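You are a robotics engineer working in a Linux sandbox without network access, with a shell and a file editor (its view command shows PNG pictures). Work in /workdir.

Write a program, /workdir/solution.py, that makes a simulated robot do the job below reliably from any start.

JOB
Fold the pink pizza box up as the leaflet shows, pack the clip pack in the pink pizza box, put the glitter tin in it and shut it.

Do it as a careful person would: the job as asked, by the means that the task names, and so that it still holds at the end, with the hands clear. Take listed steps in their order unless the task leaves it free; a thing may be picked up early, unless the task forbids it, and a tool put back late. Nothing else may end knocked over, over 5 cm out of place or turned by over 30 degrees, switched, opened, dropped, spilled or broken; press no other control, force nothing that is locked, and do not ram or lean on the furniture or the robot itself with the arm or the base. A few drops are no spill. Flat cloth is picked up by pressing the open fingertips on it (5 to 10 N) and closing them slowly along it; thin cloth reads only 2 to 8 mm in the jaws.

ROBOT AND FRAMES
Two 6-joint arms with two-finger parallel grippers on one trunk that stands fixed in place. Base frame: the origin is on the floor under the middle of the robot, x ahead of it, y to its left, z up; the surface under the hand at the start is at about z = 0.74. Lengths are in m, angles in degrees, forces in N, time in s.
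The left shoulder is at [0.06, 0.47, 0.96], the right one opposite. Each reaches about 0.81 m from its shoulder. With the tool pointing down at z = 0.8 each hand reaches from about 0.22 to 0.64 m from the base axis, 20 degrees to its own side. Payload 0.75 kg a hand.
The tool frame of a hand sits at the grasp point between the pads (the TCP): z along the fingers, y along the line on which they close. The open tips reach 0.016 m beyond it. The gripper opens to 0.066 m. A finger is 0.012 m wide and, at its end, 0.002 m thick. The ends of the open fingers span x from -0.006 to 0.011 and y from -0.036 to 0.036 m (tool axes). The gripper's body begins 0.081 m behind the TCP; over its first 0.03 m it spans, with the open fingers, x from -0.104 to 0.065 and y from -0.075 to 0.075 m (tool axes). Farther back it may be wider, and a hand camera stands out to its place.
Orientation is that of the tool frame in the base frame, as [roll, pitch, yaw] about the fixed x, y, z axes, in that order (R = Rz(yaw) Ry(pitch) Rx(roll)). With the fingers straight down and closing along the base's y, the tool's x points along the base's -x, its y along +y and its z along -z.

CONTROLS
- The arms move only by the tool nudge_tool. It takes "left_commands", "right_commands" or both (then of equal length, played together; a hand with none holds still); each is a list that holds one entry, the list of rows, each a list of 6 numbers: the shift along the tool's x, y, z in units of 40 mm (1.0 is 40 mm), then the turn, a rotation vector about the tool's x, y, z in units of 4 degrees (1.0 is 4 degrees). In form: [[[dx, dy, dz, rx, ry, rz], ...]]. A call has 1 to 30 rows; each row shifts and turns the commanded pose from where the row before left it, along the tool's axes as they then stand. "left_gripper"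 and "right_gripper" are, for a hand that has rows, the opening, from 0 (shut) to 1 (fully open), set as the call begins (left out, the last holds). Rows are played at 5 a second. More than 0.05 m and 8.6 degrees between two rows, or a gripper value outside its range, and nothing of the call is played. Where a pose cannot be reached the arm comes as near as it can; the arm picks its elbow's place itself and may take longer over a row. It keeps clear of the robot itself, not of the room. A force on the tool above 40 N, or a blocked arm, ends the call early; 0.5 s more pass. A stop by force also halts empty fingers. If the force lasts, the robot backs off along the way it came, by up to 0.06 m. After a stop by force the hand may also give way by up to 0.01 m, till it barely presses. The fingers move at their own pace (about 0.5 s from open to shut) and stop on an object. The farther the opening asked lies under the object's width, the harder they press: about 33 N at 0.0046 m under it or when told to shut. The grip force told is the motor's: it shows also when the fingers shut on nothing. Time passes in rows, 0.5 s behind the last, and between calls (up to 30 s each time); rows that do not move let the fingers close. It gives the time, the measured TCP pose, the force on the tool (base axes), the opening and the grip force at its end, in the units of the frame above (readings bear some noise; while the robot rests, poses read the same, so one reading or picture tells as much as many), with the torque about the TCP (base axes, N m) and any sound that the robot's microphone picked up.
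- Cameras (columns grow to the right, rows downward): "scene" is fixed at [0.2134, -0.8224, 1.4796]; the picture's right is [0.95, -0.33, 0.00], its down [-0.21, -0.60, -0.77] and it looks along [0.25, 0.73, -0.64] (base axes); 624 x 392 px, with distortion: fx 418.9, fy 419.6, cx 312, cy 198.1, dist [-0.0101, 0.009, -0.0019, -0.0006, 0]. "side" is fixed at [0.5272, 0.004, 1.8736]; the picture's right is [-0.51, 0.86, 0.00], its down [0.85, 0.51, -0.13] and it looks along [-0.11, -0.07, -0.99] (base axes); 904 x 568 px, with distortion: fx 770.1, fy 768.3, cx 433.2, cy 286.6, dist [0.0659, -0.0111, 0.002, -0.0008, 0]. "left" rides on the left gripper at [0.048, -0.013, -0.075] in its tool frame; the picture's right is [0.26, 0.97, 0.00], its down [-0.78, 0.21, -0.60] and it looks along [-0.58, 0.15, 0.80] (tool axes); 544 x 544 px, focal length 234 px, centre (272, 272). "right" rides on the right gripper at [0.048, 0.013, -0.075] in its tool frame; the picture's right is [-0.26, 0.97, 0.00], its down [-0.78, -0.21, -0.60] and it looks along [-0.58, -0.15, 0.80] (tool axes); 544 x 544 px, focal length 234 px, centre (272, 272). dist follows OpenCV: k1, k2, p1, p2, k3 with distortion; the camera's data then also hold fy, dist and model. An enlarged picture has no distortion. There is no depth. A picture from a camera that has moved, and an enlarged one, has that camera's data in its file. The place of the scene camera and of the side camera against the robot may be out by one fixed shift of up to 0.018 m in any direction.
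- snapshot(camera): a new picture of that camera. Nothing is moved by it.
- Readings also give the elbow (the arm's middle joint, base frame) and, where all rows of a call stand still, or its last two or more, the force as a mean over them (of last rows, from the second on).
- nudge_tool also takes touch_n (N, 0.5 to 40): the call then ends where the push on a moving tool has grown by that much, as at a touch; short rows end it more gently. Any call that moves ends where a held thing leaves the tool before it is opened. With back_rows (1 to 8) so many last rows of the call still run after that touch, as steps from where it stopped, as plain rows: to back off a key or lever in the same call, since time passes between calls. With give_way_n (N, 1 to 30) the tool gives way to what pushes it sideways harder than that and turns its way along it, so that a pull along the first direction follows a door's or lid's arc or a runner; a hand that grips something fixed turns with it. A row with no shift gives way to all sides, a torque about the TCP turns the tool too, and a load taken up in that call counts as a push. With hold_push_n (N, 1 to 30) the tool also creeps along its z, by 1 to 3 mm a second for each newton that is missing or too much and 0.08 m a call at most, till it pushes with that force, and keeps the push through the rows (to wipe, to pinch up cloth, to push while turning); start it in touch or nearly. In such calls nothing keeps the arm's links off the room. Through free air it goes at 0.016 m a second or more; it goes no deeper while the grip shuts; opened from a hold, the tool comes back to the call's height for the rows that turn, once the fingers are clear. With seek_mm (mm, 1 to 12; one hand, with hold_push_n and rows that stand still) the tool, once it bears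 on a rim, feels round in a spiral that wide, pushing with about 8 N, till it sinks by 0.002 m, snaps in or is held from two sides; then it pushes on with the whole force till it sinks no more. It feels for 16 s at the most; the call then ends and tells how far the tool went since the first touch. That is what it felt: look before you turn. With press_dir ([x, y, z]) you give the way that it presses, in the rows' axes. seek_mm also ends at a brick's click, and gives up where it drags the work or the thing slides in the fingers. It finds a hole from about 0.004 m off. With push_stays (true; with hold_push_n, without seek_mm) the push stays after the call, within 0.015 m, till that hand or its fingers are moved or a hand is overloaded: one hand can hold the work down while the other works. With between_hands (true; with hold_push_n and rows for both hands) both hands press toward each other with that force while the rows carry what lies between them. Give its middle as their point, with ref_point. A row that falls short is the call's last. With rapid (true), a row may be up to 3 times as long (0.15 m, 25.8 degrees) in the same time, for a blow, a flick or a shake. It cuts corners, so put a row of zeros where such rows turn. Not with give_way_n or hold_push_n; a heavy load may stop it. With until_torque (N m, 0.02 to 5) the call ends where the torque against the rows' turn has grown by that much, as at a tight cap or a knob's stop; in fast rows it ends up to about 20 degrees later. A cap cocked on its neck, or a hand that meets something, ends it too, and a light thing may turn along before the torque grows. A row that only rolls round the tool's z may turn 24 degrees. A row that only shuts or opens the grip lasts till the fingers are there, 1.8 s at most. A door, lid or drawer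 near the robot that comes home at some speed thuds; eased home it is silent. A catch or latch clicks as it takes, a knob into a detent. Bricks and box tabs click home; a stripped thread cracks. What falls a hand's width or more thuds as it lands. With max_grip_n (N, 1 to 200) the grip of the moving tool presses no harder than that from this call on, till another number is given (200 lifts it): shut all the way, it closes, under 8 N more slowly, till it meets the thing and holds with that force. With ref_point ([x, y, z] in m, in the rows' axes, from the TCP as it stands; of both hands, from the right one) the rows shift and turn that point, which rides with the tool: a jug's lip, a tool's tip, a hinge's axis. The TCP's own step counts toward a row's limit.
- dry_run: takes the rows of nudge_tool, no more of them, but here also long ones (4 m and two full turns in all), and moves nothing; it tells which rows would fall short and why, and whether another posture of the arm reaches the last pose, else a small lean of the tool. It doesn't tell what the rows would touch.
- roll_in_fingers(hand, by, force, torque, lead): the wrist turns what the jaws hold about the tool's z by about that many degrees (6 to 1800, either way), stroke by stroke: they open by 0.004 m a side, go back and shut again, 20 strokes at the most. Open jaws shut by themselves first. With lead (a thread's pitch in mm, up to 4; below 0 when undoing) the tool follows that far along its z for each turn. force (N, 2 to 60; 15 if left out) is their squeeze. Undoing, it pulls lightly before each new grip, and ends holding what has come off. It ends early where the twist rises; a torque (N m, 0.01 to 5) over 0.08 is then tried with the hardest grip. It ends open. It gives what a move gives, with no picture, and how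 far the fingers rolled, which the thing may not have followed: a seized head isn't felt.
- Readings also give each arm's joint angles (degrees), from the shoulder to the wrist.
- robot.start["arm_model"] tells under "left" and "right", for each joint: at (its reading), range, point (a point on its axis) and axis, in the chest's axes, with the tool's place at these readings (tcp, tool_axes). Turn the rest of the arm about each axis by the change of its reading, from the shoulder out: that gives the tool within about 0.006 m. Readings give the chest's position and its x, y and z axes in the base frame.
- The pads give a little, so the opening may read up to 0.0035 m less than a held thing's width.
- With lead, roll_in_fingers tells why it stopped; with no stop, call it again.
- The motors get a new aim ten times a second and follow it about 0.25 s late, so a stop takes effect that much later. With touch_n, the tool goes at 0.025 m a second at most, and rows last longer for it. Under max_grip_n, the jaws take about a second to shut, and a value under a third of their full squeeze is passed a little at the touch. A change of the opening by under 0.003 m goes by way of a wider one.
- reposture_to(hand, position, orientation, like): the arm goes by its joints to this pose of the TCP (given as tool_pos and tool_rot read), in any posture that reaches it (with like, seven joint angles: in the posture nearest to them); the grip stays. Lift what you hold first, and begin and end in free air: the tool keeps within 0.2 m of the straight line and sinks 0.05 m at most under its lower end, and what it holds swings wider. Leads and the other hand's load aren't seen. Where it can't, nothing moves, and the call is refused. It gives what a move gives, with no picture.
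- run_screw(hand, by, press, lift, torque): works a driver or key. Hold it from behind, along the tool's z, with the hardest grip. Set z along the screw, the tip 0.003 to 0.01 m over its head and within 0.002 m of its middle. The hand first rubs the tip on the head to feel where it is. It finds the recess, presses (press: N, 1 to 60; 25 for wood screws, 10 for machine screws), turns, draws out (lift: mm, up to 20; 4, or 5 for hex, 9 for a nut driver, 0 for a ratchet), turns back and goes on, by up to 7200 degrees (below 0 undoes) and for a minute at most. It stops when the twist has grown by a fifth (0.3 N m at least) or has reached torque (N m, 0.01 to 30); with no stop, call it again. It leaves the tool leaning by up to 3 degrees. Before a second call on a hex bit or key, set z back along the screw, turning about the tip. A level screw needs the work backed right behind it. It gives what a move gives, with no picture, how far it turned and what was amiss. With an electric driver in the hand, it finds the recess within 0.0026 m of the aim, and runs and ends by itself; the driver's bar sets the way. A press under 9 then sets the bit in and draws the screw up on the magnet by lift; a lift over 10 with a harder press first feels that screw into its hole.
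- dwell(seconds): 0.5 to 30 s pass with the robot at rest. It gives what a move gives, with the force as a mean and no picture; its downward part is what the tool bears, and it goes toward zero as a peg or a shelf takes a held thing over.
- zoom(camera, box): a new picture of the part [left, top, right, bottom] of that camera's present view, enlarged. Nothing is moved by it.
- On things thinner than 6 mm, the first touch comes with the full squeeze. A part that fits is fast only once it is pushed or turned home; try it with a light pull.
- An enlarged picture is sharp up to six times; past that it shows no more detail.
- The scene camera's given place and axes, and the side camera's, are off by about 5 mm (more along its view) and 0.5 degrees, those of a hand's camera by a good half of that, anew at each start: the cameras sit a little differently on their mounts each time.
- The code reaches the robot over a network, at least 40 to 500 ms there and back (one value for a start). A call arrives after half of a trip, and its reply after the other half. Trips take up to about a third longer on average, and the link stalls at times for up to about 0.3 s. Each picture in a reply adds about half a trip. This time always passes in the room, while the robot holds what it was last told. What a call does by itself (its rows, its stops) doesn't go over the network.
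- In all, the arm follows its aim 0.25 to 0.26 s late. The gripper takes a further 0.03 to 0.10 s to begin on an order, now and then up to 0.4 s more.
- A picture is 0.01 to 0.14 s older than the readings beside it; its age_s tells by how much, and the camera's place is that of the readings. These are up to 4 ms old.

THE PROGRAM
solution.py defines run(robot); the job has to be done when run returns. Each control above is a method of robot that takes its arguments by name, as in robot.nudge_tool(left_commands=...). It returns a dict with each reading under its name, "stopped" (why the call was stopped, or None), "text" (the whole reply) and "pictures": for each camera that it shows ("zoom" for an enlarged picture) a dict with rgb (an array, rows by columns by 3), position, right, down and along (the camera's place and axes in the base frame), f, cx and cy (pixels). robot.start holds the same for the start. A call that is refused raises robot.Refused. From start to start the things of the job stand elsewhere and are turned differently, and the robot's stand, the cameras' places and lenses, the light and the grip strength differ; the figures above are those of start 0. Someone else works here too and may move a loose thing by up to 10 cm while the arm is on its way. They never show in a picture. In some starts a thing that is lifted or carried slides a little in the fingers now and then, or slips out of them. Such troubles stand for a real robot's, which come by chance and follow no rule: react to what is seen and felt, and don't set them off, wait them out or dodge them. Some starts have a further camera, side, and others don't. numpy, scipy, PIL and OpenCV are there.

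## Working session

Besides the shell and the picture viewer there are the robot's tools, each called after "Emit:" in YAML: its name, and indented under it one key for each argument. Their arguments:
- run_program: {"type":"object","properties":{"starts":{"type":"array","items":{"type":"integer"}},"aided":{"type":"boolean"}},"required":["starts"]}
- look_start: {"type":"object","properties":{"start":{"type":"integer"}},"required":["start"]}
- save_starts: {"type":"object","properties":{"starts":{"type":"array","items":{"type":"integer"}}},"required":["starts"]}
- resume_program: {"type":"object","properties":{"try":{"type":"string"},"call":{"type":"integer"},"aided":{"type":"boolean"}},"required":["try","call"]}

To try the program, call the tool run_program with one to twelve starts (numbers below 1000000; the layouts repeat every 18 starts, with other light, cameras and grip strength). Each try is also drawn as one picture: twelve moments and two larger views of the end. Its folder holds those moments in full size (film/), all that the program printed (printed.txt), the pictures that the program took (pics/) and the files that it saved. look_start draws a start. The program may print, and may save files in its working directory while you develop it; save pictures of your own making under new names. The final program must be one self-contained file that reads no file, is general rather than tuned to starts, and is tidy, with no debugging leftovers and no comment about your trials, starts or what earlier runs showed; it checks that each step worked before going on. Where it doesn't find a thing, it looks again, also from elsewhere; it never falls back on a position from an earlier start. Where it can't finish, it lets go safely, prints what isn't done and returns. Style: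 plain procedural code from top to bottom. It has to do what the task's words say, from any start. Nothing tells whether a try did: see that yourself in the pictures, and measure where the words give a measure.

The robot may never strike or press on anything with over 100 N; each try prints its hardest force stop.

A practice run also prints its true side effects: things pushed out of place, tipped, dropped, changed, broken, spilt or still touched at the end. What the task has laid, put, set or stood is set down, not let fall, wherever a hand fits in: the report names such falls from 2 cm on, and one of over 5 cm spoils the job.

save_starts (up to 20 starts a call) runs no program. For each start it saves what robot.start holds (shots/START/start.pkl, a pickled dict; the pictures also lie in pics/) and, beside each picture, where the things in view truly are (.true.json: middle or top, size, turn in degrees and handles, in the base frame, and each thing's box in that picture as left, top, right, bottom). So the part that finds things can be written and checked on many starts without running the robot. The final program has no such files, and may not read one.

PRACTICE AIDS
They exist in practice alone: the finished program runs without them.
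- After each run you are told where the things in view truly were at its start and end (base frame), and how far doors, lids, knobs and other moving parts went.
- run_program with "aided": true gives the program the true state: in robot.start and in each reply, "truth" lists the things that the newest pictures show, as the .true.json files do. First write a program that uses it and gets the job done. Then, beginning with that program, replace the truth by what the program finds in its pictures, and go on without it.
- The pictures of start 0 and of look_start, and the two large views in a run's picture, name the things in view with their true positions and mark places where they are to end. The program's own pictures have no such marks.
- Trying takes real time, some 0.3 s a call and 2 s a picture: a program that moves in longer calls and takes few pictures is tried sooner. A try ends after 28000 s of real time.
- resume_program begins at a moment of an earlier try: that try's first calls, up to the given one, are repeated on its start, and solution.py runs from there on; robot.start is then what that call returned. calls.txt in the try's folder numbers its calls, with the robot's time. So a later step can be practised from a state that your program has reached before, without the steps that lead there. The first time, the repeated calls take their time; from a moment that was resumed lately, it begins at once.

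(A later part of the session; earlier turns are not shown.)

Emit:
run_program:
  starts: [0,1,2,5,6,15,17]
  aided: true

```text
start 0: the program ran to its end; ended at 196 s after 113 calls; force stops 1, the hardest at 40 N; side effects: gift box inner is still touched; picture: runs/032_start0/film.png
truly, at the start (base frame, m): pink pizza box middle [0.438, -0.091, 0.741], turned -156.0 degrees; clip pack middle [0.485, 0.324, 0.754], turned -71.0 degrees; pink pizza box inside top [0.439, -0.092, 0.743], turned -156.0 degrees; glitter tin middle [0.364, 0.292, 0.754], turned -85.0 degrees; pink pizza box right side middle [0.323, -0.142, 0.741], turned to 0.0 degrees (shut 90.0, open 0.0); goods tray middle [0.431, 0.31, 0.745], turned -75.0 degrees; pink pizza box right front ear middle [0.269, -0.021, 0.741], turned to -0.0 degrees (shut 90.0, open 0.0); pink pizza box inner wall middle [0.362, 0.079, 0.741], turned to 0.0 degrees (shut 90.0, open 0.0); pink pizza box front wall middle [0.384, 0.029, 0.741], turned to -0.0 degrees (shut 90.0, open 0.0); pink pizza box wall top middle [0.373, 0.054, 0.741], turned to -0.0 degrees (shut 90.0, open 0.0); pink pizza box right back ear middle [0.376, -0.262, 0.741], turned to 0.0 degrees (shut 90.0, open 0.0); pink pizza box back wall middle [0.492, -0.211, 0.741], turned to -0.0 degrees (shut 90.0, open 0.0); pink pizza box left front ear middle [0.499, 0.082, 0.741], turned to -0.0 degrees (shut 90.0, open 0.0); pink pizza box left side middle [0.553, -0.039, 0.741], turned to 0.0 degrees (shut 90.0, open 0.0); pink pizza box left back ear middle [0.606, -0.159, 0.741], turned to 0.0 degrees (shut 90.0, open 0.0); pink pizza box right lid wing middle [0.438, -0.376, 0.741], turned to 0.0 degrees (shut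 90.0, open 0.0)
truly, at the end (base frame, m): pink pizza box middle [0.506, -0.061, 0.741], turned -154.0 degrees; clip pack middle [0.485, 0.324, 0.754], turned -71.0 degrees; pink pizza box inside top [0.507, -0.062, 0.743], turned -154.0 degrees; glitter tin middle [0.364, 0.292, 0.754], turned -85.0 degrees; pink pizza box inner wall middle [0.423, 0.106, 0.741], turned to 0.0 degrees (shut 90.0, open 0.0); pink pizza box wall top middle [0.435, 0.082, 0.742], turned to -0.0 degrees (shut 90.0, open 0.0); pink pizza box front wall middle [0.448, 0.057, 0.742], turned to 0.0 degrees (shut 90.0, open 0.0); pink pizza box right side middle [0.393, -0.117, 0.746], turned to 10.6 degrees (shut 90.0, open 0.0); pink pizza box right back ear middle [0.451, -0.234, 0.746], turned to 0.3 degrees (shut 90.0, open 0.0); pink pizza box right front ear middle [0.334, 0.002, 0.746], turned to 0.3 degrees (shut 90.0, open 0.0); pink pizza box back wall middle [0.564, -0.179, 0.742], turned to 0.0 degrees (shut 90.0, open 0.0); pink pizza box left front ear middle [0.56, 0.114, 0.742], turned to 0.2 degrees (shut 90.0, open 0.0); pink pizza box right lid wing middle [0.517, -0.346, 0.742], turned to 0.1 degrees (shut 90.0, open 0.0); goods tray middle [0.431, 0.31, 0.745], turned -75.0 degrees; pink pizza box lid middle [0.62, -0.291, 0.742], turned to -0.0 degrees (shut 90.0, open 0.0); pink pizza box left side middle [0.619, -0.005, 0.742], turned to 0.1 degrees (shut 90.0, open 0.0)
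truly, parts that move: pink pizza box right side turns from 90 (shut) to 0 (open) degrees: 0 at the start, 0 to 14.8 on the way, 10.6 at the end; pink pizza box right front ear turns from 90 (shut) to 0 (open) degrees: -0 at the start, -0 to 0.3 on the way, 0.3 at the end; pink pizza box inner wall turns from 90 (shut) to 0 (open) degrees: 0 at the start, 0 to 0.5 on the way, 0 at the end; pink pizza box front wall turns from 90 (shut) to 0 (open) degrees: -0 at the start, -0.1 to -0 on the way, 0 at the end; pink pizza box wall top turns from 90 (shut) to 0 (open) degrees: -0 at the start, -0.4 to -0 on the way, -0 at the end; pink pizza box right back ear turns from 90 (shut) to 0 (open) degrees: 0 at the start, 0 to 0.3 on the way, 0.3 at the end; pink pizza box back wall turns from 90 (shut) to 0 (open) degrees: -0 at the start, -0 to 0.2 on the way, 0 at the end; pink pizza box left front ear turns from 90 (shut) to 0 (open) degrees: -0 at the start, -0 to 0.2 on the way, 0.2 at the end

start 1: the program ran to its end; ended at 235 s after 171 calls; force stops 0; side effects: gift box inner is still touched; picture: runs/032_start1/film.png
truly, at the start (base frame, m): pink pizza box middle [0.286, -0.103, 0.741], turned 168.0 degrees; clip pack middle [0.365, 0.237, 0.754], turned 136.0 degrees; pink pizza box inside top [0.286, -0.105, 0.743], turned 168.0 degrees; glitter tin middle [0.459, 0.32, 0.754], turned 122.0 degrees; pink pizza box left side middle [0.41, -0.129, 0.741], turned to 0.0 degrees (shut 90.0, open 0.0); pink pizza box front wall middle [0.313, 0.025, 0.741], turned to -0.0 degrees (shut 90.0, open 0.0); pink pizza box left front ear middle [0.437, 0.001, 0.741], turned to -0.0 degrees (shut 90.0, open 0.0); goods tray middle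 [0.406, 0.273, 0.745], turned 132.0 degrees; pink pizza box back wall middle [0.259, -0.232, 0.741], turned to -0.0 degrees (shut 90.0, open 0.0); pink pizza box wall top middle [0.319, 0.053, 0.741], turned to -0.0 degrees (shut 90.0, open 0.0); pink pizza box left back ear middle [0.383, -0.257, 0.741], turned to 0.0 degrees (shut 90.0, open 0.0); pink pizza box right side middle [0.163, -0.077, 0.741], turned to 0.0 degrees (shut 90.0, open 0.0); pink pizza box inner wall middle [0.325, 0.079, 0.741], turned to 0.0 degrees (shut 90.0, open 0.0); pink pizza box right front ear middle [0.19, 0.052, 0.741], turned to -0.0 degrees (shut 90.0, open 0.0); pink pizza box lid middle [0.234, -0.355, 0.741], turned to 0.0 degrees (shut 90.0, open 0.0); box leaflet middle [0.676, -0.104, 0.873], turned -100.0 degrees
truly, at the end (base frame, m): pink pizza box middle [0.282, -0.105, 0.742], turned 167.0 degrees; clip pack middle [0.365, 0.237, 0.754], turned 136.0 degrees; pink pizza box inside top [0.282, -0.106, 0.743], turned 167.0 degrees; glitter tin middle [0.459, 0.32, 0.754], turned 122.0 degrees; pink pizza box inner wall middle [0.325, 0.077, 0.741], turned to 0.5 degrees (shut 90.0, open 0.0); pink pizza box wall top middle [0.318, 0.05, 0.741], turned to -0.5 degrees (shut 90.0, open 0.0); pink pizza box front wall middle [0.312, 0.023, 0.741], turned to -0.0 degrees (shut 90.0, open 0.0); pink pizza box left side middle [0.404, -0.133, 0.748], turned to 15.8 degrees (shut 90.0, open 0.0); pink pizza box left back ear middle [0.374, -0.261, 0.748], turned to 0.4 degrees (shut 90.0, open 0.0); pink pizza box right front ear middle [0.19, 0.053, 0.742], turned to 0.0 degrees (shut 90.0, open 0.0); pink pizza box left front ear middle [0.434, -0.004, 0.748], turned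 to 0.0 degrees (shut 90.0, open 0.0); pink pizza box back wall middle [0.252, -0.233, 0.742], turned to 0.0 degrees (shut 90.0, open 0.0); goods tray middle [0.406, 0.273, 0.745], turned 132.0 degrees; pink pizza box left lid wing middle [0.336, -0.385, 0.742], turned to 0.0 degrees (shut 90.0, open 0.0); pink pizza box right side middle [0.159, -0.076, 0.742], turned to 0.1 degrees (shut 90.0, open 0.0); pink pizza box lid middle [0.223, -0.355, 0.742], turned to -0.1 degrees (shut 90.0, open 0.0)
truly, parts that move: pink pizza box left side turns from 90 (shut) to 0 (open) degrees: 0 at the start, 0 to 41.1 on the way, 15.8 at the end; pink pizza box front wall turns from 90 (shut) to 0 (open) degrees: -0 at the start, -0.1 to -0 on the way, -0 at the end; pink pizza box left front ear turns from 90 (shut) to 0 (open) degrees: -0 at the start, -0 to -0 on the way, 0 at the end; pink pizza box back wall turns from 90 (shut) to 0 (open) degrees: -0 at the start, -0 to 0.1 on the way, 0 at the end; pink pizza box wall top turns from 90 (shut) to 0 (open) degrees: -0 at the start, -0.6 to -0 on the way, -0.5 at the end; pink pizza box left back ear turns from 90 (shut) to 0 (open) degrees: 0 at the start, 0 to 0.4 on the way, 0.4 at the end; pink pizza box right side turns from 90 (shut) to 0 (open) degrees: 0 at the start, 0 to 0.1 on the way, 0.1 at the end; pink pizza box inner wall turns from 90 (shut) to 0 (open) degrees: 0 at the start, 0 to 0.6 on the way, 0.5 at the end

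start 2: the program crashed; ended at 465 s after 334 calls; force stops 2, the hardest at 58 N; side effects: none; picture: runs/032_start2/film.png
truly, at the start (base frame, m): pink pizza box middle [0.368, -0.097, 0.741], turned 177.0 degrees; clip pack middle [0.38, 0.23, 0.754], turned -146.0 degrees; pink pizza box inside top [0.368, -0.099, 0.743], turned 177.0 degrees; glitter tin middle [0.318, 0.338, 0.754], turned -160.0 degrees; pink pizza box right side middle [0.242, -0.091, 0.741], turned to 0.0 degrees (shut 90.0, open 0.0); pink pizza box back wall middle [0.362, -0.228, 0.741], turned to -0.0 degrees (shut 90.0, open 0.0); goods tray middle [0.353, 0.278, 0.745], turned -150.0 degrees; pink pizza box right back ear middle [0.236, -0.222, 0.741], turned to 0.0 degrees (shut 90.0, open 0.0); pink pizza box front wall middle [0.374, 0.034, 0.741], turned to -0.0 degrees (shut 90.0, open 0.0); pink pizza box left side middle [0.494, -0.103, 0.741], turned to 0.0 degrees (shut 90.0, open 0.0); pink pizza box inner wall middle [0.377, 0.089, 0.741], turned to 0.0 degrees (shut 90.0, open 0.0); pink pizza box right front ear middle [0.248, 0.041, 0.741], turned to -0.0 degrees (shut 90.0, open 0.0); pink pizza box wall top middle [0.375, 0.062, 0.741], turned to -0.0 degrees (shut 90.0, open 0.0); pink pizza box left back ear middle [0.488, -0.234, 0.741], turned to 0.0 degrees (shut 90.0, open 0.0); pink pizza box left front ear middle [0.5, 0.029, 0.741], turned to -0.0 degrees (shut 90.0, open 0.0); pink pizza box lid middle [0.356, -0.354, 0.741], turned to 0.0 degrees (shut 90.0, open 0.0)
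truly, at the end (base frame, m): pink pizza box middle [0.332, -0.037, 0.741], turned 180.0 degrees; clip pack middle [0.38, 0.23, 0.754], turned -146.0 degrees; pink pizza box inside top [0.332, -0.039, 0.743], turned 180.0 degrees; glitter tin middle [0.318, 0.338, 0.754], turned -160.0 degrees; pink pizza box back wall middle [0.331, -0.168, 0.741], turned to 0.0 degrees (shut 90.0, open 0.0); pink pizza box wall top middle [0.333, 0.099, 0.783], turned to 51.4 degrees (shut 90.0, open 0.0); pink pizza box inner wall middle [0.333, 0.082, 0.804], turned to 30.6 degrees (shut 90.0, open 0.0); pink pizza box front wall middle [0.333, 0.085, 0.761], turned to 51.6 degrees (shut 90.0, open 0.0); pink pizza box left front ear middle [0.408, 0.067, 0.77], turned to 86.7 degrees (shut 90.0, open 0.0); pink pizza box right front ear middle [0.257, 0.067, 0.77], turned to 88.6 degrees (shut 90.0, open 0.0); pink pizza box left back ear middle [0.438, -0.168, 0.765], turned to -4.7 degrees (shut 90.0, open 0.0); pink pizza box right back ear middle [0.222, -0.167, 0.765], turned to -9.0 degrees (shut 90.0, open 0.0); pink pizza box lid middle [0.33, -0.294, 0.741], turned to -0.0 degrees (shut 90.0, open 0.0); pink pizza box left side middle [0.437, -0.038, 0.766], turned to 82.8 degrees (shut 90.0, open 0.0); pink pizza box right side middle [0.227, -0.036, 0.766], turned to 82.8 degrees (shut 90.0, open 0.0); goods tray middle [0.353, 0.278, 0.745], turned -150.0 degrees
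truly, parts that move: pink pizza box right side turns from 90 (shut) to 0 (open) degrees: 0 at the start, 0 to 146.2 on the way, 82.8 at the end; pink pizza box back wall turns from 90 (shut) to 0 (open) degrees: -0 at the start, -0 to 0.3 on the way, 0 at the end; pink pizza box right back ear turns from 90 (shut) to 0 (open) degrees: 0 at the start, -27.9 to 0.3 on the way, -9 at the end; pink pizza box front wall turns from 90 (shut) to 0 (open) degrees: -0 at the start, -0.5 to 92.3 on the way, 51.6 at the end; pink pizza box left side turns from 90 (shut) to 0 (open) degrees: 0 at the start, 0 to 144.8 on the way, 82.8 at the end; pink pizza box inner wall turns from 90 (shut) to 0 (open) degrees: 0 at the start, 0 to 60.6 on the way, 30.6 at the end; pink pizza box right front ear turns from 90 (shut) to 0 (open) degrees: -0 at the start, -27.9 to 172 on the way, 88.6 at the end; pink pizza box wall top turns from 90 (shut) to 0 (open) degrees: -0 at the start, -0.5 to 96.7 on the way, 51.4 at the end
Traceback (most recent call last):
  File "solution.py", line 1090, in run
    try: stages(robot,[begin,first_side,second_side,front_ears,front_up,front_roll,back_ears,wings,back_up,goods,shut])
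         ~~~~~~^^^^^^^^^^^^^^^^^^^^^^^^^^^^^^^^^^^^^^^^^^^^^^^^^^^^^^^^^^^^^^^^^^^^^^^^^^^^^^^^^^^^^^^^^^^^^^^^^^^^^^^^
  File "solution.py", line 406, in stages
    for f in fs: f(); checkpoint(f.__name__)
                 ~^^
  File "solution.py", line 1037, in front_roll
    R=roll_front('left',0)
  File "solution.py", line 843, in roll_front
    follow(hand, poses[1:11], pushes[:10], rest=1)
    ~~~~~~^^^^^^^^^^^^^^^^^^^^^^^^^^^^^^^^^^^^^^^^
  File "solution.py", line 705, in follow
    return play({hand: line(hand, poses, step=1, twist=90)}, push={hand: np.array(forces)}, **options)
  File "solution.py", line 182, in play
    reply = WORLD['robot'].nudge_tool(**call)
  File "solution.py", line 391, in f
    s.n+=1; r=getattr(s.r,k)(**kw)
              ~~~~~~~~~~~~~~^^^^^^
Refused: row 9 steps farther than a row can; nothing moved

start 5: the program crashed; ended at 498 s after 335 calls; force stops 1, the hardest at 40 N; side effects: none; picture: runs/032_start5/film.png
truly, at the start (base frame, m): pink pizza box middle [0.357, -0.105, 0.741], turned -175.0 degrees; clip pack middle [0.447, 0.214, 0.754], turned 115.0 degrees; pink pizza box inside top [0.357, -0.106, 0.743], turned -175.0 degrees; glitter tin middle [0.564, 0.258, 0.754], turned 101.0 degrees; pink pizza box right side middle [0.231, -0.116, 0.741], turned to 0.0 degrees (shut 90.0, open 0.0); pink pizza box inner wall middle [0.339, 0.081, 0.741], turned to 0.0 degrees (shut 90.0, open 0.0); pink pizza box right front ear middle [0.219, 0.016, 0.741], turned to -0.0 degrees (shut 90.0, open 0.0); pink pizza box wall top middle [0.342, 0.054, 0.741], turned to -0.0 degrees (shut 90.0, open 0.0); pink pizza box front wall middle [0.345, 0.026, 0.741], turned to -0.0 degrees (shut 90.0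, open 0.0); pink pizza box right back ear middle [0.244, -0.246, 0.741], turned to 0.0 degrees (shut 90.0, open 0.0); pink pizza box back wall middle [0.369, -0.235, 0.741], turned to -0.0 degrees (shut 90.0, open 0.0); pink pizza box left front ear middle [0.47, 0.039, 0.741], turned to -0.0 degrees (shut 90.0, open 0.0); pink pizza box left side middle [0.482, -0.093, 0.741], turned to 0.0 degrees (shut 90.0, open 0.0); goods tray middle [0.499, 0.234, 0.745], turned 111.0 degrees; pink pizza box left back ear middle [0.494, -0.223, 0.741], turned to 0.0 degrees (shut 90.0, open 0.0); pink pizza box right lid wing middle [0.265, -0.375, 0.741], turned to 0.0 degrees (shut 90.0, open 0.0)
truly, at the end (base frame, m): pink pizza box middle [0.331, -0.087, 0.742], turned -178.0 degrees; clip pack middle [0.447, 0.214, 0.754], turned 115.0 degrees; pink pizza box inside top [0.331, -0.089, 0.743], turned -178.0 degrees; glitter tin middle [0.564, 0.258, 0.754], turned 101.0 degrees; pink pizza box wall top middle [0.326, 0.05, 0.783], turned to 38.5 degrees (shut 90.0, open 0.0); pink pizza box inner wall middle [0.327, 0.029, 0.799], turned to 59.4 degrees (shut 90.0, open 0.0); pink pizza box front wall middle [0.326, 0.035, 0.761], turned to 51.0 degrees (shut 90.0, open 0.0); pink pizza box back wall middle [0.337, -0.219, 0.742], turned to -0.1 degrees (shut 90.0, open 0.0); pink pizza box left front ear middle [0.402, 0.02, 0.769], turned to 86.8 degrees (shut 90.0, open 0.0); pink pizza box right front ear middle [0.254, 0.013, 0.768], turned to 89.3 degrees (shut 90.0, open 0.0); pink pizza box right side middle [0.229, -0.092, 0.766], turned to 86.9 degrees (shut 90.0, open 0.0); pink pizza box left back ear middle [0.444, -0.214, 0.766], turned to -5.6 degrees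 (shut 90.0, open 0.0); pink pizza box left side middle [0.436, -0.083, 0.766], turned to 83.4 degrees (shut 90.0, open 0.0); pink pizza box right back ear middle [0.225, -0.221, 0.766], turned to -17.8 degrees (shut 90.0, open 0.0); pink pizza box lid middle [0.342, -0.345, 0.741], turned to 0.1 degrees (shut 90.0, open 0.0); pink pizza box left lid wing middle [0.458, -0.343, 0.742], turned to 0.1 degrees (shut 90.0, open 0.0)
truly, parts that move: pink pizza box right side turns from 90 (shut) to 0 (open) degrees: 0 at the start, 0 to 151.1 on the way, 86.9 at the end; pink pizza box inner wall turns from 90 (shut) to 0 (open) degrees: 0 at the start, 0 to 110.2 on the way, 59.4 at the end; pink pizza box right front ear turns from 90 (shut) to 0 (open) degrees: -0 at the start, -41.4 to 172 on the way, 89.3 at the end; pink pizza box wall top turns from 90 (shut) to 0 (open) degrees: -0 at the start, -0.5 to 72.7 on the way, 38.5 at the end; pink pizza box front wall turns from 90 (shut) to 0 (open) degrees: -0 at the start, -0.7 to 91.1 on the way, 51 at the end; pink pizza box right back ear turns from 90 (shut) to 0 (open) degrees: 0 at the start, -41.6 to 0.4 on the way, -17.8 at the end; pink pizza box back wall turns from 90 (shut) to 0 (open) degrees: -0 at the start, -0.5 to 4.6 on the way, -0.1 at the end; pink pizza box left front ear turns from 90 (shut) to 0 (open) degrees: -0 at the start, -20.2 to 168.5 on the way, 86.8 at the end
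Traceback (most recent call last):
  File "solution.py", line 1090, in run
    try: stages(robot,[begin,first_side,second_side,front_ears,front_up,front_roll,back_ears,wings,back_up,goods,shut])
         ~~~~~~^^^^^^^^^^^^^^^^^^^^^^^^^^^^^^^^^^^^^^^^^^^^^^^^^^^^^^^^^^^^^^^^^^^^^^^^^^^^^^^^^^^^^^^^^^^^^^^^^^^^^^^^
  File "solution.py", line 406, in stages
    for f in fs: f(); checkpoint(f.__name__)
                 ~^^
  File "solution.py", line 1037, in front_roll
    R=roll_front('left',0)
  File "solution.py", line 843, in roll_front
    follow(hand, poses[1:11], pushes[:10], rest=1)
    ~~~~~~^^^^^^^^^^^^^^^^^^^^^^^^^^^^^^^^^^^^^^^^
  File "solution.py", line 705, in follow
    return play({hand: line(hand, poses, step=1, twist=90)}, push={hand: np.array(forces)}, **options)
  File "solution.py", line 182, in play
    reply = WORLD['robot'].nudge_tool(**call)
  File "solution.py", line 391, in f
    s.n+=1; r=getattr(s.r,k)(**kw)
              ~~~~~~~~~~~~~~^^^^^^
Refused: row 10 steps farther than a row can; nothing moved

start 6: the program ran to its end; ended at 234 s after 169 calls; force stops 1, the hardest at 42 N; side effects: none; picture: runs/032_start6/film.png
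truly, at the start (base frame, m): pink pizza box middle [0.311, -0.076, 0.741], turned -157.0 degrees; clip pack middle [0.344, 0.34, 0.754], turned 58.0 degrees; pink pizza box inside top [0.311, -0.077, 0.743], turned -157.0 degrees; glitter tin middle [0.445, 0.266, 0.754], turned 44.0 degrees; goods tray middle [0.388, 0.308, 0.745], turned 54.0 degrees; pink pizza box front wall middle [0.259, 0.045, 0.741], turned to -0.0 degrees (shut 90.0, open 0.0); pink pizza box wall top middle [0.248, 0.071, 0.741], turned to -0.0 degrees (shut 90.0, open 0.0); pink pizza box inner wall middle [0.237, 0.096, 0.741], turned to 0.0 degrees (shut 90.0, open 0.0); pink pizza box left front ear middle [0.374, 0.096, 0.741], turned to -0.0 degrees (shut 90.0, open 0.0); pink pizza box left side middle [0.427, -0.026, 0.741], turned to 0.0 degrees (shut 90.0, open 0.0); pink pizza box right side middle [0.195, -0.125, 0.741], turned to 0.0 degrees (shut 90.0, open 0.0); pink pizza box back wall middle [0.363, -0.196, 0.741], turned to -0.0 degrees (shut 90.0, open 0.0); pink pizza box left back ear middle [0.478, -0.146, 0.741], turned to 0.0 degrees (shut 90.0, open 0.0); pink pizza box right back ear middle [0.247, -0.245, 0.741], turned to 0.0 degrees (shut 90.0, open 0.0)
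truly, at the end (base frame, m): pink pizza box middle [0.285, -0.107, 0.741], turned -170.0 degrees; clip pack middle [0.344, 0.34, 0.754], turned 58.0 degrees; pink pizza box inside top [0.286, -0.109, 0.743], turned -170.0 degrees; glitter tin middle [0.445, 0.266, 0.754], turned 44.0 degrees; pink pizza box inner wall middle [0.253, 0.076, 0.742], turned to -0.0 degrees (shut 90.0, open 0.0); pink pizza box wall top middle [0.257, 0.049, 0.742], turned to 0.0 degrees (shut 90.0, open 0.0); pink pizza box front wall middle [0.262, 0.022, 0.742], turned to 0.0 degrees (shut 90.0, open 0.0); pink pizza box left side middle [0.409, -0.085, 0.743], turned to 2.6 degrees (shut 90.0, open 0.0); pink pizza box left back ear middle [0.432, -0.214, 0.743], turned to 0.7 degrees (shut 90.0, open 0.0); pink pizza box left front ear middle [0.386, 0.045, 0.743], turned to 0.1 degrees (shut 90.0, open 0.0); pink pizza box back wall middle [0.308, -0.237, 0.742], turned to 0.0 degrees (shut 90.0, open 0.0); goods tray middle [0.388, 0.308, 0.745], turned 54.0 degrees; box leaflet middle [0.65, -0.142, 0.873], turned -84.0 degrees; pink pizza box left lid wing middle [0.445, -0.344, 0.742], turned to 0.2 degrees (shut 90.0, open 0.0); pink pizza box lid middle [0.33, -0.361, 0.742], turned to -0.0 degrees (shut 90.0, open 0.0); pink pizza box right side middle [0.161, -0.129, 0.742], turned to 0.1 degrees (shut 90.0, open 0.0)
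truly, parts that move: pink pizza box front wall turns from 90 (shut) to 0 (open) degrees: -0 at the start, -0 to 0.1 on the way, 0 at the end; pink pizza box wall top turns from 90 (shut) to 0 (open) degrees: -0 at the start, -0.3 to -0 on the way, 0 at the end; pink pizza box inner wall turns from 90 (shut) to 0 (open) degrees: 0 at the start, 0 to 0.3 on the way, -0 at the end; pink pizza box left front ear turns from 90 (shut) to 0 (open) degrees: -0 at the start, -0 to 0.1 on the way, 0.1 at the end; pink pizza box left side turns from 90 (shut) to 0 (open) degrees: 0 at the start, 0 to 16.7 on the way, 2.6 at the end; pink pizza box right side turns from 90 (shut) to 0 (open) degrees: 0 at the start, 0 to 0.1 on the way, 0.1 at the end; pink pizza box back wall turns from 90 (shut) to 0 (open) degrees: -0 at the start, -0 to 0.2 on the way, 0 at the end; pink pizza box left back ear turns from 90 (shut) to 0 (open) degrees: 0 at the start, 0 to 0.7 on the way, 0.7 at the end

start 15: the program ran to its end; ended at 942 s after 590 calls; force stops 18, the hardest at 48 N; side effects: gift box front is still touched; gift box inner is still touched; picture: runs/032_start15/film.png
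truly, at the start (base frame, m): pink pizza box middle [0.416, -0.098, 0.741], turned 167.0 degrees; clip pack middle [0.368, 0.289, 0.754], turned 97.0 degrees; pink pizza box inside top [0.416, -0.1, 0.743], turned 167.0 degrees; glitter tin middle [0.492, 0.296, 0.754], turned 83.0 degrees; pink pizza box right side middle [0.293, -0.07, 0.741], turned to 0.0 degrees (shut 90.0, open 0.0); pink pizza box right front ear middle [0.323, 0.059, 0.741], turned to -0.0 degrees (shut 90.0, open 0.0); pink pizza box front wall middle [0.446, 0.029, 0.741], turned to -0.0 degrees (shut 90.0, open 0.0); pink pizza box wall top middle [0.452, 0.057, 0.741], turned to -0.0 degrees (shut 90.0, open 0.0); pink pizza box inner wall middle [0.458, 0.083, 0.741], turned to 0.0 degrees (shut 90.0, open 0.0); goods tray middle [0.423, 0.292, 0.745], turned 93.0 degrees; pink pizza box right back ear middle [0.264, -0.198, 0.741], turned to 0.0 degrees (shut 90.0, open 0.0); pink pizza box back wall middle [0.387, -0.226, 0.741], turned to -0.0 degrees (shut 90.0, open 0.0); pink pizza box left side middle [0.539, -0.127, 0.741], turned to 0.0 degrees (shut 90.0, open 0.0); pink pizza box left front ear middle [0.569, 0.002, 0.741], turned to -0.0 degrees (shut 90.0, open 0.0); pink pizza box left back ear middle [0.51, -0.254, 0.741], turned to 0.0 degrees (shut 90.0, open 0.0); pink pizza box right lid wing middle [0.245, -0.326, 0.741], turned to 0.0 degrees (shut 90.0, open 0.0)
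truly, at the end (base frame, m): pink pizza box middle [0.353, -0.109, 0.749], turned 177.0 degrees; clip pack middle [0.368, 0.289, 0.754], turned 97.0 degrees; pink pizza box inside top [0.353, -0.111, 0.751], turned 177.0 degrees; glitter tin middle [0.492, 0.296, 0.754], turned 83.0 degrees; pink pizza box wall top middle [0.359, -0.008, 0.802], turned to 82.3 degrees (shut 90.0, open 0.0); pink pizza box inner wall middle [0.359, -0.01, 0.779], turned to 98.1 degrees (shut 90.0, open 0.0); pink pizza box front wall middle [0.359, -0.004, 0.778], turned to 89.6 degrees (shut 90.0, open 0.0); pink pizza box left lid wing middle [0.435, -0.375, 0.762], turned to 92.7 degrees (shut 90.0, open 0.0); pink pizza box left front ear middle [0.432, -0.011, 0.778], turned to 89.6 degrees (shut 90.0, open 0.0); pink pizza box lid middle [0.34, -0.366, 0.742], turned to 2.1 degrees (shut 90.0, open 0.0); pink pizza box lid flap middle [0.334, -0.47, 0.762], turned to 82.7 degrees (shut 90.0, open 0.0); pink pizza box right side middle [0.252, -0.105, 0.774], turned to 89.1 degrees (shut 90.0, open 0.0); pink pizza box left side middle [0.455, -0.116, 0.774], turned to 88.8 degrees (shut 90.0, open 0.0); pink pizza box left back ear middle [0.422, -0.22, 0.771], turned to 84.6 degrees (shut 90.0, open 0.0); pink pizza box back wall middle [0.346, -0.24, 0.744], turned to -0.7 degrees (shut 90.0, open 0.0); pink pizza box right lid wing middle [0.244, -0.365, 0.762], turned to 95.7 degrees (shut 90.0, open 0.0)
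truly, parts that move: pink pizza box right side turns from 90 (shut) to 0 (open) degrees: 0 at the start, 0 to 154.4 on the way, 89.1 at the end; pink pizza box right front ear turns from 90 (shut) to 0 (open) degrees: -0 at the start, -54.8 to 171.8 on the way, 89.6 at the end; pink pizza box front wall turns from 90 (shut) to 0 (open) degrees: -0 at the start, -0.5 to 90.6 on the way, 89.6 at the end; pink pizza box wall top turns from 90 (shut) to 0 (open) degrees: -0 at the start, -0.7 to 97.6 on the way, 82.3 at the end; pink pizza box inner wall turns from 90 (shut) to 0 (open) degrees: 0 at the start, 0 to 109.1 on the way, 98.1 at the end; pink pizza box right back ear turns from 90 (shut) to 0 (open) degrees: 0 at the start, -55.2 to 171.5 on the way, 89.2 at the end; pink pizza box back wall turns from 90 (shut) to 0 (open) degrees: -0 at the start, -2.2 to 0.4 on the way, -0.7 at the end; pink pizza box left side turns from 90 (shut) to 0 (open) degrees: 0 at the start, 0 to 146.7 on the way, 88.8 at the end

start 17: the program crashed; ended at 445 s after 343 calls; force stops 1, the hardest at 40 N; side effects: none; picture: runs/032_start17/film.png
truly, at the start (base frame, m): pink pizza box middle [0.391, -0.077, 0.741], turned 179.0 degrees; clip pack middle [0.44, 0.299, 0.754], turned -63.0 degrees; pink pizza box inside top [0.391, -0.079, 0.743], turned 179.0 degrees; glitter tin middle [0.325, 0.251, 0.754], turned -77.0 degrees; pink pizza box right side middle [0.265, -0.076, 0.741], turned to 0.0 degrees (shut 90.0, open 0.0); pink pizza box front wall middle [0.392, 0.054, 0.741], turned to -0.0 degrees (shut 90.0, open 0.0); pink pizza box right front ear middle [0.266, 0.056, 0.741], turned to -0.0 degrees (shut 90.0, open 0.0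); pink pizza box back wall middle [0.39, -0.208, 0.741], turned to -0.0 degrees (shut 90.0, open 0.0); pink pizza box wall top middle [0.392, 0.082, 0.741], turned to -0.0 degrees (shut 90.0, open 0.0); pink pizza box right back ear middle [0.264, -0.207, 0.741], turned to 0.0 degrees (shut 90.0, open 0.0); pink pizza box left side middle [0.517, -0.078, 0.741], turned to 0.0 degrees (shut 90.0, open 0.0); pink pizza box inner wall middle [0.392, 0.109, 0.741], turned to 0.0 degrees (shut 90.0, open 0.0); goods tray middle [0.39, 0.278, 0.745], turned -67.0 degrees; pink pizza box left front ear middle [0.518, 0.054, 0.741], turned to -0.0 degrees (shut 90.0, open 0.0); pink pizza box left back ear middle [0.516, -0.209, 0.741], turned to 0.0 degrees (shut 90.0, open 0.0); pink pizza box lid middle [0.389, -0.334, 0.741], turned to 0.0 degrees (shut 90.0, open 0.0)
truly, at the end (base frame, m): pink pizza box middle [0.335, -0.09, 0.742], turned -177.0 degrees; clip pack middle [0.44, 0.299, 0.754], turned -63.0 degrees; pink pizza box inside top [0.335, -0.092, 0.743], turned -177.0 degrees; glitter tin middle [0.325, 0.251, 0.754], turned -77.0 degrees; pink pizza box wall top middle [0.328, 0.047, 0.783], turned to 30.1 degrees (shut 90.0, open 0.0); pink pizza box inner wall middle [0.329, 0.028, 0.8], turned to 65.4 degrees (shut 90.0, open 0.0); pink pizza box front wall middle [0.329, 0.032, 0.761], turned to 50.9 degrees (shut 90.0, open 0.0); pink pizza box back wall middle [0.342, -0.221, 0.742], turned to -0.1 degrees (shut 90.0, open 0.0); pink pizza box left front ear middle [0.405, 0.019, 0.769], turned to 85.9 degrees (shut 90.0, open 0.0); pink pizza box right front ear middle [0.256, 0.009, 0.768], turned to 89.1 degrees (shut 90.0, open 0.0); pink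 pizza box right side middle [0.232, -0.096, 0.766], turned to 85.6 degrees (shut 90.0, open 0.0); pink pizza box left side middle [0.439, -0.085, 0.766], turned to 83.4 degrees (shut 90.0, open 0.0); pink pizza box right back ear middle [0.232, -0.226, 0.765], turned to -14.9 degrees (shut 90.0, open 0.0); pink pizza box left back ear middle [0.449, -0.215, 0.766], turned to -5.9 degrees (shut 90.0, open 0.0); pink pizza box lid middle [0.349, -0.347, 0.741], turned to 0.1 degrees (shut 90.0, open 0.0); pink pizza box right lid wing middle [0.233, -0.357, 0.742], turned to 0.1 degrees (shut 90.0, open 0.0)
truly, parts that move: pink pizza box right side turns from 90 (shut) to 0 (open) degrees: 0 at the start, 0 to 151.1 on the way, 85.6 at the end; pink pizza box front wall turns from 90 (shut) to 0 (open) degrees: -0 at the start, -0.3 to 91.1 on the way, 50.9 at the end; pink pizza box right front ear turns from 90 (shut) to 0 (open) degrees: -0 at the start, -37.2 to 172 on the way, 89.1 at the end; pink pizza box back wall turns from 90 (shut) to 0 (open) degrees: -0 at the start, -0.4 to 5.1 on the way, -0.1 at the end; pink pizza box wall top turns from 90 (shut) to 0 (open) degrees: -0 at the start, -0.4 to 59.8 on the way, 30.1 at the end; pink pizza box right back ear turns from 90 (shut) to 0 (open) degrees: 0 at the start, -37.7 to 0.4 on the way, -14.9 at the end; pink pizza box left side turns from 90 (shut) to 0 (open) degrees: 0 at the start, 0 to 146.2 on the way, 83.4 at the end; pink pizza box inner wall turns from 90 (shut) to 0 (open) degrees: 0 at the start, 0 to 120.6 on the way, 65.4 at the end
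Traceback (most recent call last):
  File "solution.py", line 1090, in run
    try: stages(robot,[begin,first_side,second_side,front_ears,front_up,front_roll,back_ears,wings,back_up,goods,shut])
         ~~~~~~^^^^^^^^^^^^^^^^^^^^^^^^^^^^^^^^^^^^^^^^^^^^^^^^^^^^^^^^^^^^^^^^^^^^^^^^^^^^^^^^^^^^^^^^^^^^^^^^^^^^^^^^
  File "solution.py", line 406, in stages
    for f in fs: f(); checkpoint(f.__name__)
                 ~^^
  File "solution.py", line 1037, in front_roll
    R=roll_front('left',0)
  File "solution.py", line 843, in roll_front
    follow(hand, poses[1:11], pushes[:10], rest=1)
    ~~~~~~^^^^^^^^^^^^^^^^^^^^^^^^^^^^^^^^^^^^^^^^
  File "solution.py", line 705, in follow
    return play({hand: line(hand, poses, step=1, twist=90)}, push={hand: np.array(forces)}, **options)
  File "solution.py", line 182, in play
    reply = WORLD['robot'].nudge_tool(**call)
  File "solution.py", line 391, in f
    s.n+=1; r=getattr(s.r,k)(**kw)
              ~~~~~~~~~~~~~~^^^^^^
Refused: row 11 steps farther than a row can; nothing moved
```

```bash
cd /workdir; for s in 0 1 2 5 6 15 17; do echo "=== $s"; grep -E '^T|^first' runs/032_start$s/log.txt | sed 's/tilt0.00 //; s/ F-\?[0-9,-]* / /' | cut -c1-90 | head -$([ $s = 0 -o $s = 1 -o $s = 6 ] && echo 13 || echo 22); done
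```

```text
=== 0
T 12 None u121.9 z4.1 w55.0 -> a13.5 u123.5 w49.5 -> a13.7 w49.2
T 12 -2.3 u124.1 z4.2 w56.7 -> a13.7 u121.7 w52.5 -> a13.8 w52.6
T 8 -2.3 u125.2 z4.1 w56.4 -> a0.1 u117.9 w42.9 -> a0.1 w42.3
T 16 -2.3 u126.2 z4.3 w56.3 -> a13.1 u122.8 w50.6 -> a13.2 w50.5
T 5 -2.3 u124.4 z4.3 w56.4 -> a0.6 u117.6 w42.1 -> a0.6 w41.7
T 8 None u122.2 z4.4 w55.8 -> a13.7 u123.3 w50.8 -> a13.9 w50.8
T 12 -3.1 u127.6 z3.8 w57.3 -> a13.5 u123.9 w50.6 -> a13.7 w50.6
T 12 -1.4 u120.2 z4.7 w57.5 -> a0.3 u115.5 w42.6 -> a0.3 w42.4
first 8 None t179 r -116,-60,18 e1,-0,-1 w41.6 near=4.4 B487,-68,29 
first 12 -2.3 t191 r -114,-60,18 e-0,0,-8 w41.3 near=11 B500,-62,27 
=== 1
T 12 None u121.3 z0.0 w56.8 -> a13.4 u123.3 w50.7 -> a13.5 w50.7
T 12 -2.3 u120.9 z-0.1 w58.3 -> a13.1 u120.5 w57.8 -> a0.1 w43.3
T 8 -2.3 u120.9 z-0.0 w58.3 -> a0.1 u115.9 w48.4 -> a0.1 w41.9
T 16 -2.3 u120.7 z-0.1 w58.8 -> a14.5 u120.1 w57.8 -> a14.5 w57.7
T 5 -2.3 u120.9 z0.1 w58.6 -> a0.3 u113.3 w43.2 -> a0.3 w42.3
T 8 None u121.2 z0.1 w57.8 -> a13.1 u123.9 w50.7 -> a13.2 w50.3
T 12 -3.1 u121.0 z0.0 w57.8 -> a13.9 u121.9 w54.4 -> a0.1 w43.2
T 12 -1.4 u120.5 z0.2 w58.7 -> a0.1 u113.4 w44.3 -> a0.1 w45.5
first 16 -2.3 t141 r 109,-61,13 e-7,-1,-6 w40.1  B282,-104,-13 
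first 12 None t152 r 117,-61,13 e-1,-1,-5 w41.4  B282,-104,-13 
first 8 None t163 r 115,-60,13 e-2,-0,-6 w38.6  B282,-104,-13 
first 5 -2.3 t173 r 110,-61,13 e-7,-1,-6 w40.3  B282,-104,-13 
first 12 -1.4 t182 r 109,-60,13 e-7,-0,-6 w40.9  B282,-104,-13 
=== 2
T 12 None u122.4 z0.5 w57.8 -> a13.5 u125.7 w49.3 -> a13.6 w49.3
T 12 -2.3 u121.5 z0.5 w58.4 -> a14.5 u120.8 w57.9 -> a14.8 w57.7
T 8 -2.3 u121.0 z0.3 w58.6 -> a14.7 u120.4 w58.0 -> a14.7 w58.0
T 16 -2.3 u122.1 z0.3 w58.2 -> a14.7 u121.5 w57.3 -> a14.8 w57.4
T 5 -2.3 u121.4 z0.2 w58.9 -> a0.1 u113.5 w43.4 -> a0.1 w42.7
T 8 None u122.0 z0.3 w58.7 -> a14.1 u124.1 w52.4 -> a14.3 w52.4
T 12 -3.1 u122.0 z0.5 w58.1 -> a14.8 u121.2 w57.1 -> a14.8 w57.0
T 12 -1.4 u121.8 z0.7 w58.7 -> a15.0 u121.3 w57.7 -> a15.1 w57.7
first 12 -1.4 t143 r 118,-61,17 e2,-1,-2 w52.4 far=42 B361,-99,-5 
T 12 None u123.4 z1.3 w51.8 -> a13.1 u125.2 w46.7 -> a13.3 w46.7
T 12 -2.3 u127.2 z1.0 w57.1 -> a0.1 u119.6 w41.9 -> a0.1 w41.9
T 8 -2.3 u126.6 z0.9 w57.1 -> a0.6 u119.0 w42.5 -> a0.5 w42.4
T 16 -2.3 u127.5 z1.2 w57.0 -> a12.8 u123.8 w49.2 -> a13.1 w49.1
T 5 -2.3 u127.0 z1.2 w57.0 -> a0.3 u119.7 w42.0 -> a0.3 w42.0
T 8 None u123.4 z1.3 w52.7 -> a0.2 u122.3 w40.5 -> a0.2 w40.3
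T 12 -3.1 u128.2 z1.0 w56.8 -> a13.3 u124.1 w49.1 -> a13.4 w49.1
T 12 -1.4 u126.8 z1.4 w56.6 -> a0.3 u120.0 w42.2 -> a0.3 w41.9
first 12 -3.1 t312 r -121,-63,16 e-5,-3,-3 w46.5 near=37 B437,-180,0 
=== 5
T 12 None u120.8 z-0.3 w57.6 -> a14.3 u122.9 w51.6 -> a14.4 w51.6
T 12 -2.3 u120.4 z-0.1 w58.5 -> a14.7 u119.8 w57.5 -> a14.8 w57.5
T 8 -2.3 u120.4 z-0.3 w58.7 -> a14.6 u119.5 w57.9 -> a14.8 w57.8
T 16 -2.3 u120.6 z-0.4 w58.4 -> a14.2 u119.8 w57.5 -> a14.8 w57.3
T 5 -2.3 u120.8 z-0.3 w58.1 -> a0.1 u115.8 w48.9 -> a0.1 w41.7
T 8 None u120.2 z-0.1 w59.5 -> a14.2 u122.3 w53.0 -> a14.4 w53.0
T 12 -3.1 u120.1 z0.1 w57.9 -> a14.1 u120.7 w54.5 -> a14.3 w54.5
T 12 -1.4 u119.5 z0.2 w59.6 -> a14.9 u118.7 w59.0 -> a15.0 w58.9
first 12 -1.4 t152 r 114,-59,17 e-2,1,-2 w54.8 far=43 B352,-108,4 
T 12 None u123.2 z1.2 w55.4 -> a13.9 u125.3 w49.4 -> a14.1 w49.4
T 12 -2.3 u128.6 z0.7 w56.8 -> a0.1 u121.8 w43.7 -> a0.1 w41.7
T 8 -2.3 u128.2 z0.6 w56.5 -> a0.1 u121.2 w42.0 -> a0.1 w42.1
T 16 -2.3 u128.5 z0.6 w56.6 -> a0.1 u121.8 w41.5 -> a0.1 w41.4
T 5 -2.3 u121.3 z0.5 w58.3 -> a0.3 u116.4 w44.3 -> a0.3 w42.4
T 8 None u124.6 z0.9 w54.2 -> a13.1 u126.7 w48.4 -> a0.1 w40.2
T 12 -3.1 u122.3 z0.2 w57.9 -> a0.0 u118.5 w42.8 -> a0.0 w42.6
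T 12 -1.4 u127.7 z0.8 w57.3 -> a0.1 u120.4 w41.7 -> a0.1 w41.6
first 12 None t321 r -122,-63,16 e-5,-3,-3 w47.5 near=37 B453,-173,5 
=== 6
T 12 None u122.7 z3.9 w60.3 -> a14.8 u124.0 w54.0 -> a15.0 w53.8
T 12 -2.3 u120.6 z3.8 w58.5 -> a14.4 u119.5 w57.7 -> a14.4 w57.7
T 8 -2.3 u122.1 z3.8 w58.6 -> a15.5 u121.0 w58.1 -> a15.6 w58.1
T 16 -2.3 u123.4 z3.6 w58.1 -> a4.2 u123.5 w60.1 -> a4.2 w57.1
T 5 -2.3 u124.3 z4.0 w57.7 -> a16.7 u122.4 w55.9 -> a16.7 w56.0
T 8 None u123.3 z4.1 w53.1 -> a3.0 u119.7 w40.2 -> a3.0 w40.2
T 12 -3.1 u119.2 z14.3 w57.6 -> a2.6 u116.3 w41.6 -> a2.6 w41.6
T 12 -1.4 u117.8 z9.5 w58.6 -> a2.6 u116.3 w43.4 -> a2.6 w42.0
first 5 -2.3 t142 r 112,-61,17 e-4,-1,-2 w41.7 far=2.6 B292,-78,16 
first 8 -2.3 t151 r 112,-61,17 e-4,-1,-2 w42.5  B295,-80,16 
first 12 None t161 r 114,-62,18 e-3,-2,-1 w44.5 far=3.7 B283,-84,14 
first 12 -2.3 t171 r 113,-62,17 e-3,-2,-2 w41.8 far=2.6 B284,-88,14 
first 16 -2.3 t180 r 112,-59,17 e-4,1,-2 w42.6  B282,-93,13 
=== 15
T 12 None u122.1 z3.0 w57.0 -> a13.9 u124.3 w50.7 -> a14.0 w50.6
T 12 -2.3 u122.4 z3.0 w58.2 -> a14.3 u121.2 w56.8 -> a14.5 w56.8
T 8 -2.3 u123.5 z2.8 w58.0 -> a0.1 u115.7 w43.3 -> a0.1 w42.7
T 16 -2.3 u123.3 z3.2 w57.7 -> a14.0 u121.9 w55.0 -> a14.2 w55.0
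T 5 -2.3 u124.7 z3.8 w58.4 -> a1.2 u116.5 w42.5 -> a1.2 w41.5
T 8 None u122.3 z3.2 w56.2 -> a13.3 u124.6 w49.9 -> a13.3 w50.4
T 12 -3.1 u122.4 z3.0 w58.0 -> a14.2 u121.3 w56.6 -> a14.3 w56.6
T 12 -1.4 u123.5 z3.7 w58.1 -> a0.9 u116.2 w43.9 -> a0.9 w42.3
first 12 -2.3 t168 r 121,-62,18 e5,-2,-1 w45.7 far=37 B411,-98,-14 
T 12 None u122.0 z3.7 w55.4 -> a0.8 u125.3 w50.6 -> a0.8 w50.6
T 12 -2.3 u126.9 z3.5 w57.1 -> a13.6 u123.7 w50.6 -> a13.8 w50.6
T 8 -2.3 u125.9 z3.5 w56.4 -> a13.4 u123.2 w51.9 -> a13.6 w51.9
T 16 -2.3 u126.2 z3.5 w56.6 -> a13.5 u123.1 w52.0 -> a13.7 w51.4
T 5 -2.3 u127.6 z3.6 w57.4 -> a0.1 u121.2 w43.8 -> a0.1 w41.0
T 8 None u122.4 z3.6 w56.3 -> a1.1 u121.5 w42.2 -> a1.1 w39.9
T 12 -3.1 u129.1 z3.5 w59.5 -> a0.6 u122.1 w42.9 -> a0.6 w41.0
T 12 -1.4 u123.7 z3.6 w57.1 -> a1.3 u117.5 w42.4 -> a1.3 w42.4
first 12 -2.3 t347 r -116,-61,16 e-0,-1,-3 w40.7  B478,-187,-9 
first 16 -2.3 t358 r -116,-60,16 e0,-0,-3 w40.7 near=1.3 B488,-185,-10 
first 8 -2.3 t370 r -117,-61,16 e-1,-1,-3 w40.1  B494,-188,-11 
first 12 -1.4 t382 r -118,-61,18 e-2,-1,-2 w46.3 ffe=-5.6 near=35 B507,-192,-11 
first 12 -2.3 t629 r -113,-271,14 e-5,-1,-3 w32.7  B400,-102,-5 
=== 17
T 12 None u122.5 z2.1 w56.5 -> a13.8 u124.5 w50.0 -> a14.0 w50.0
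T 12 -2.3 u121.7 z2.0 w59.2 -> a14.7 u120.3 w58.2 -> a14.8 w58.1
T 8 -2.3 u122.0 z2.0 w58.2 -> a14.1 u121.4 w57.4 -> a14.1 w57.7
T 16 -2.3 u122.0 z1.9 w58.6 -> a14.5 u121.0 w57.8 -> a15.1 w57.6
T 5 -2.3 u121.9 z2.0 w58.3 -> a1.5 u114.3 w44.1 -> a1.5 w43.2
T 8 None u122.0 z1.9 w58.2 -> a15.2 u124.2 w51.3 -> a15.4 w51.3
T 12 -3.1 u122.5 z2.0 w57.6 -> a16.5 u122.3 w55.0 -> a16.7 w55.0
T 12 -1.4 u121.5 z2.3 w59.3 -> a18.1 u120.6 w57.7 -> a18.1 w57.7
first 12 -1.4 t134 r 119,-62,18 e3,-2,-1 w49.7 far=44 B386,-77,-2 
T 12 None u122.5 z2.1 w54.4 -> a13.1 u125.3 w47.1 -> a13.3 w46.9
T 12 -2.3 u127.7 z1.9 w56.6 -> a0.1 u121.6 w45.1 -> a0.1 w42.3
T 8 -2.3 u127.2 z1.8 w56.4 -> a0.4 u120.3 w43.2 -> a0.4 w41.6
T 16 -2.3 u126.7 z1.8 w56.7 -> a13.4 u123.1 w50.5 -> a13.5 w50.2
T 5 -2.3 u126.8 z2.1 w56.6 -> a1.0 u119.7 w43.0 -> a1.0 w40.8
T 8 None u123.1 z2.3 w53.8 -> a0.1 u119.7 w41.0 -> a0.1 w39.9
T 12 -3.1 u126.5 z1.6 w56.7 -> a0.1 u120.1 w42.3 -> a0.1 w42.1
T 12 -1.4 u126.6 z2.3 w56.4 -> a0.1 u120.0 w42.6 -> a0.1 w41.7
first 16 -2.3 t279 r -115,-63,15 e1,-3,-4 w40.5  B447,-177,4 
first 12 None t289 r -121,-61,17 e-4,-1,-2 w46.2 near=37 B451,-176,5 
```

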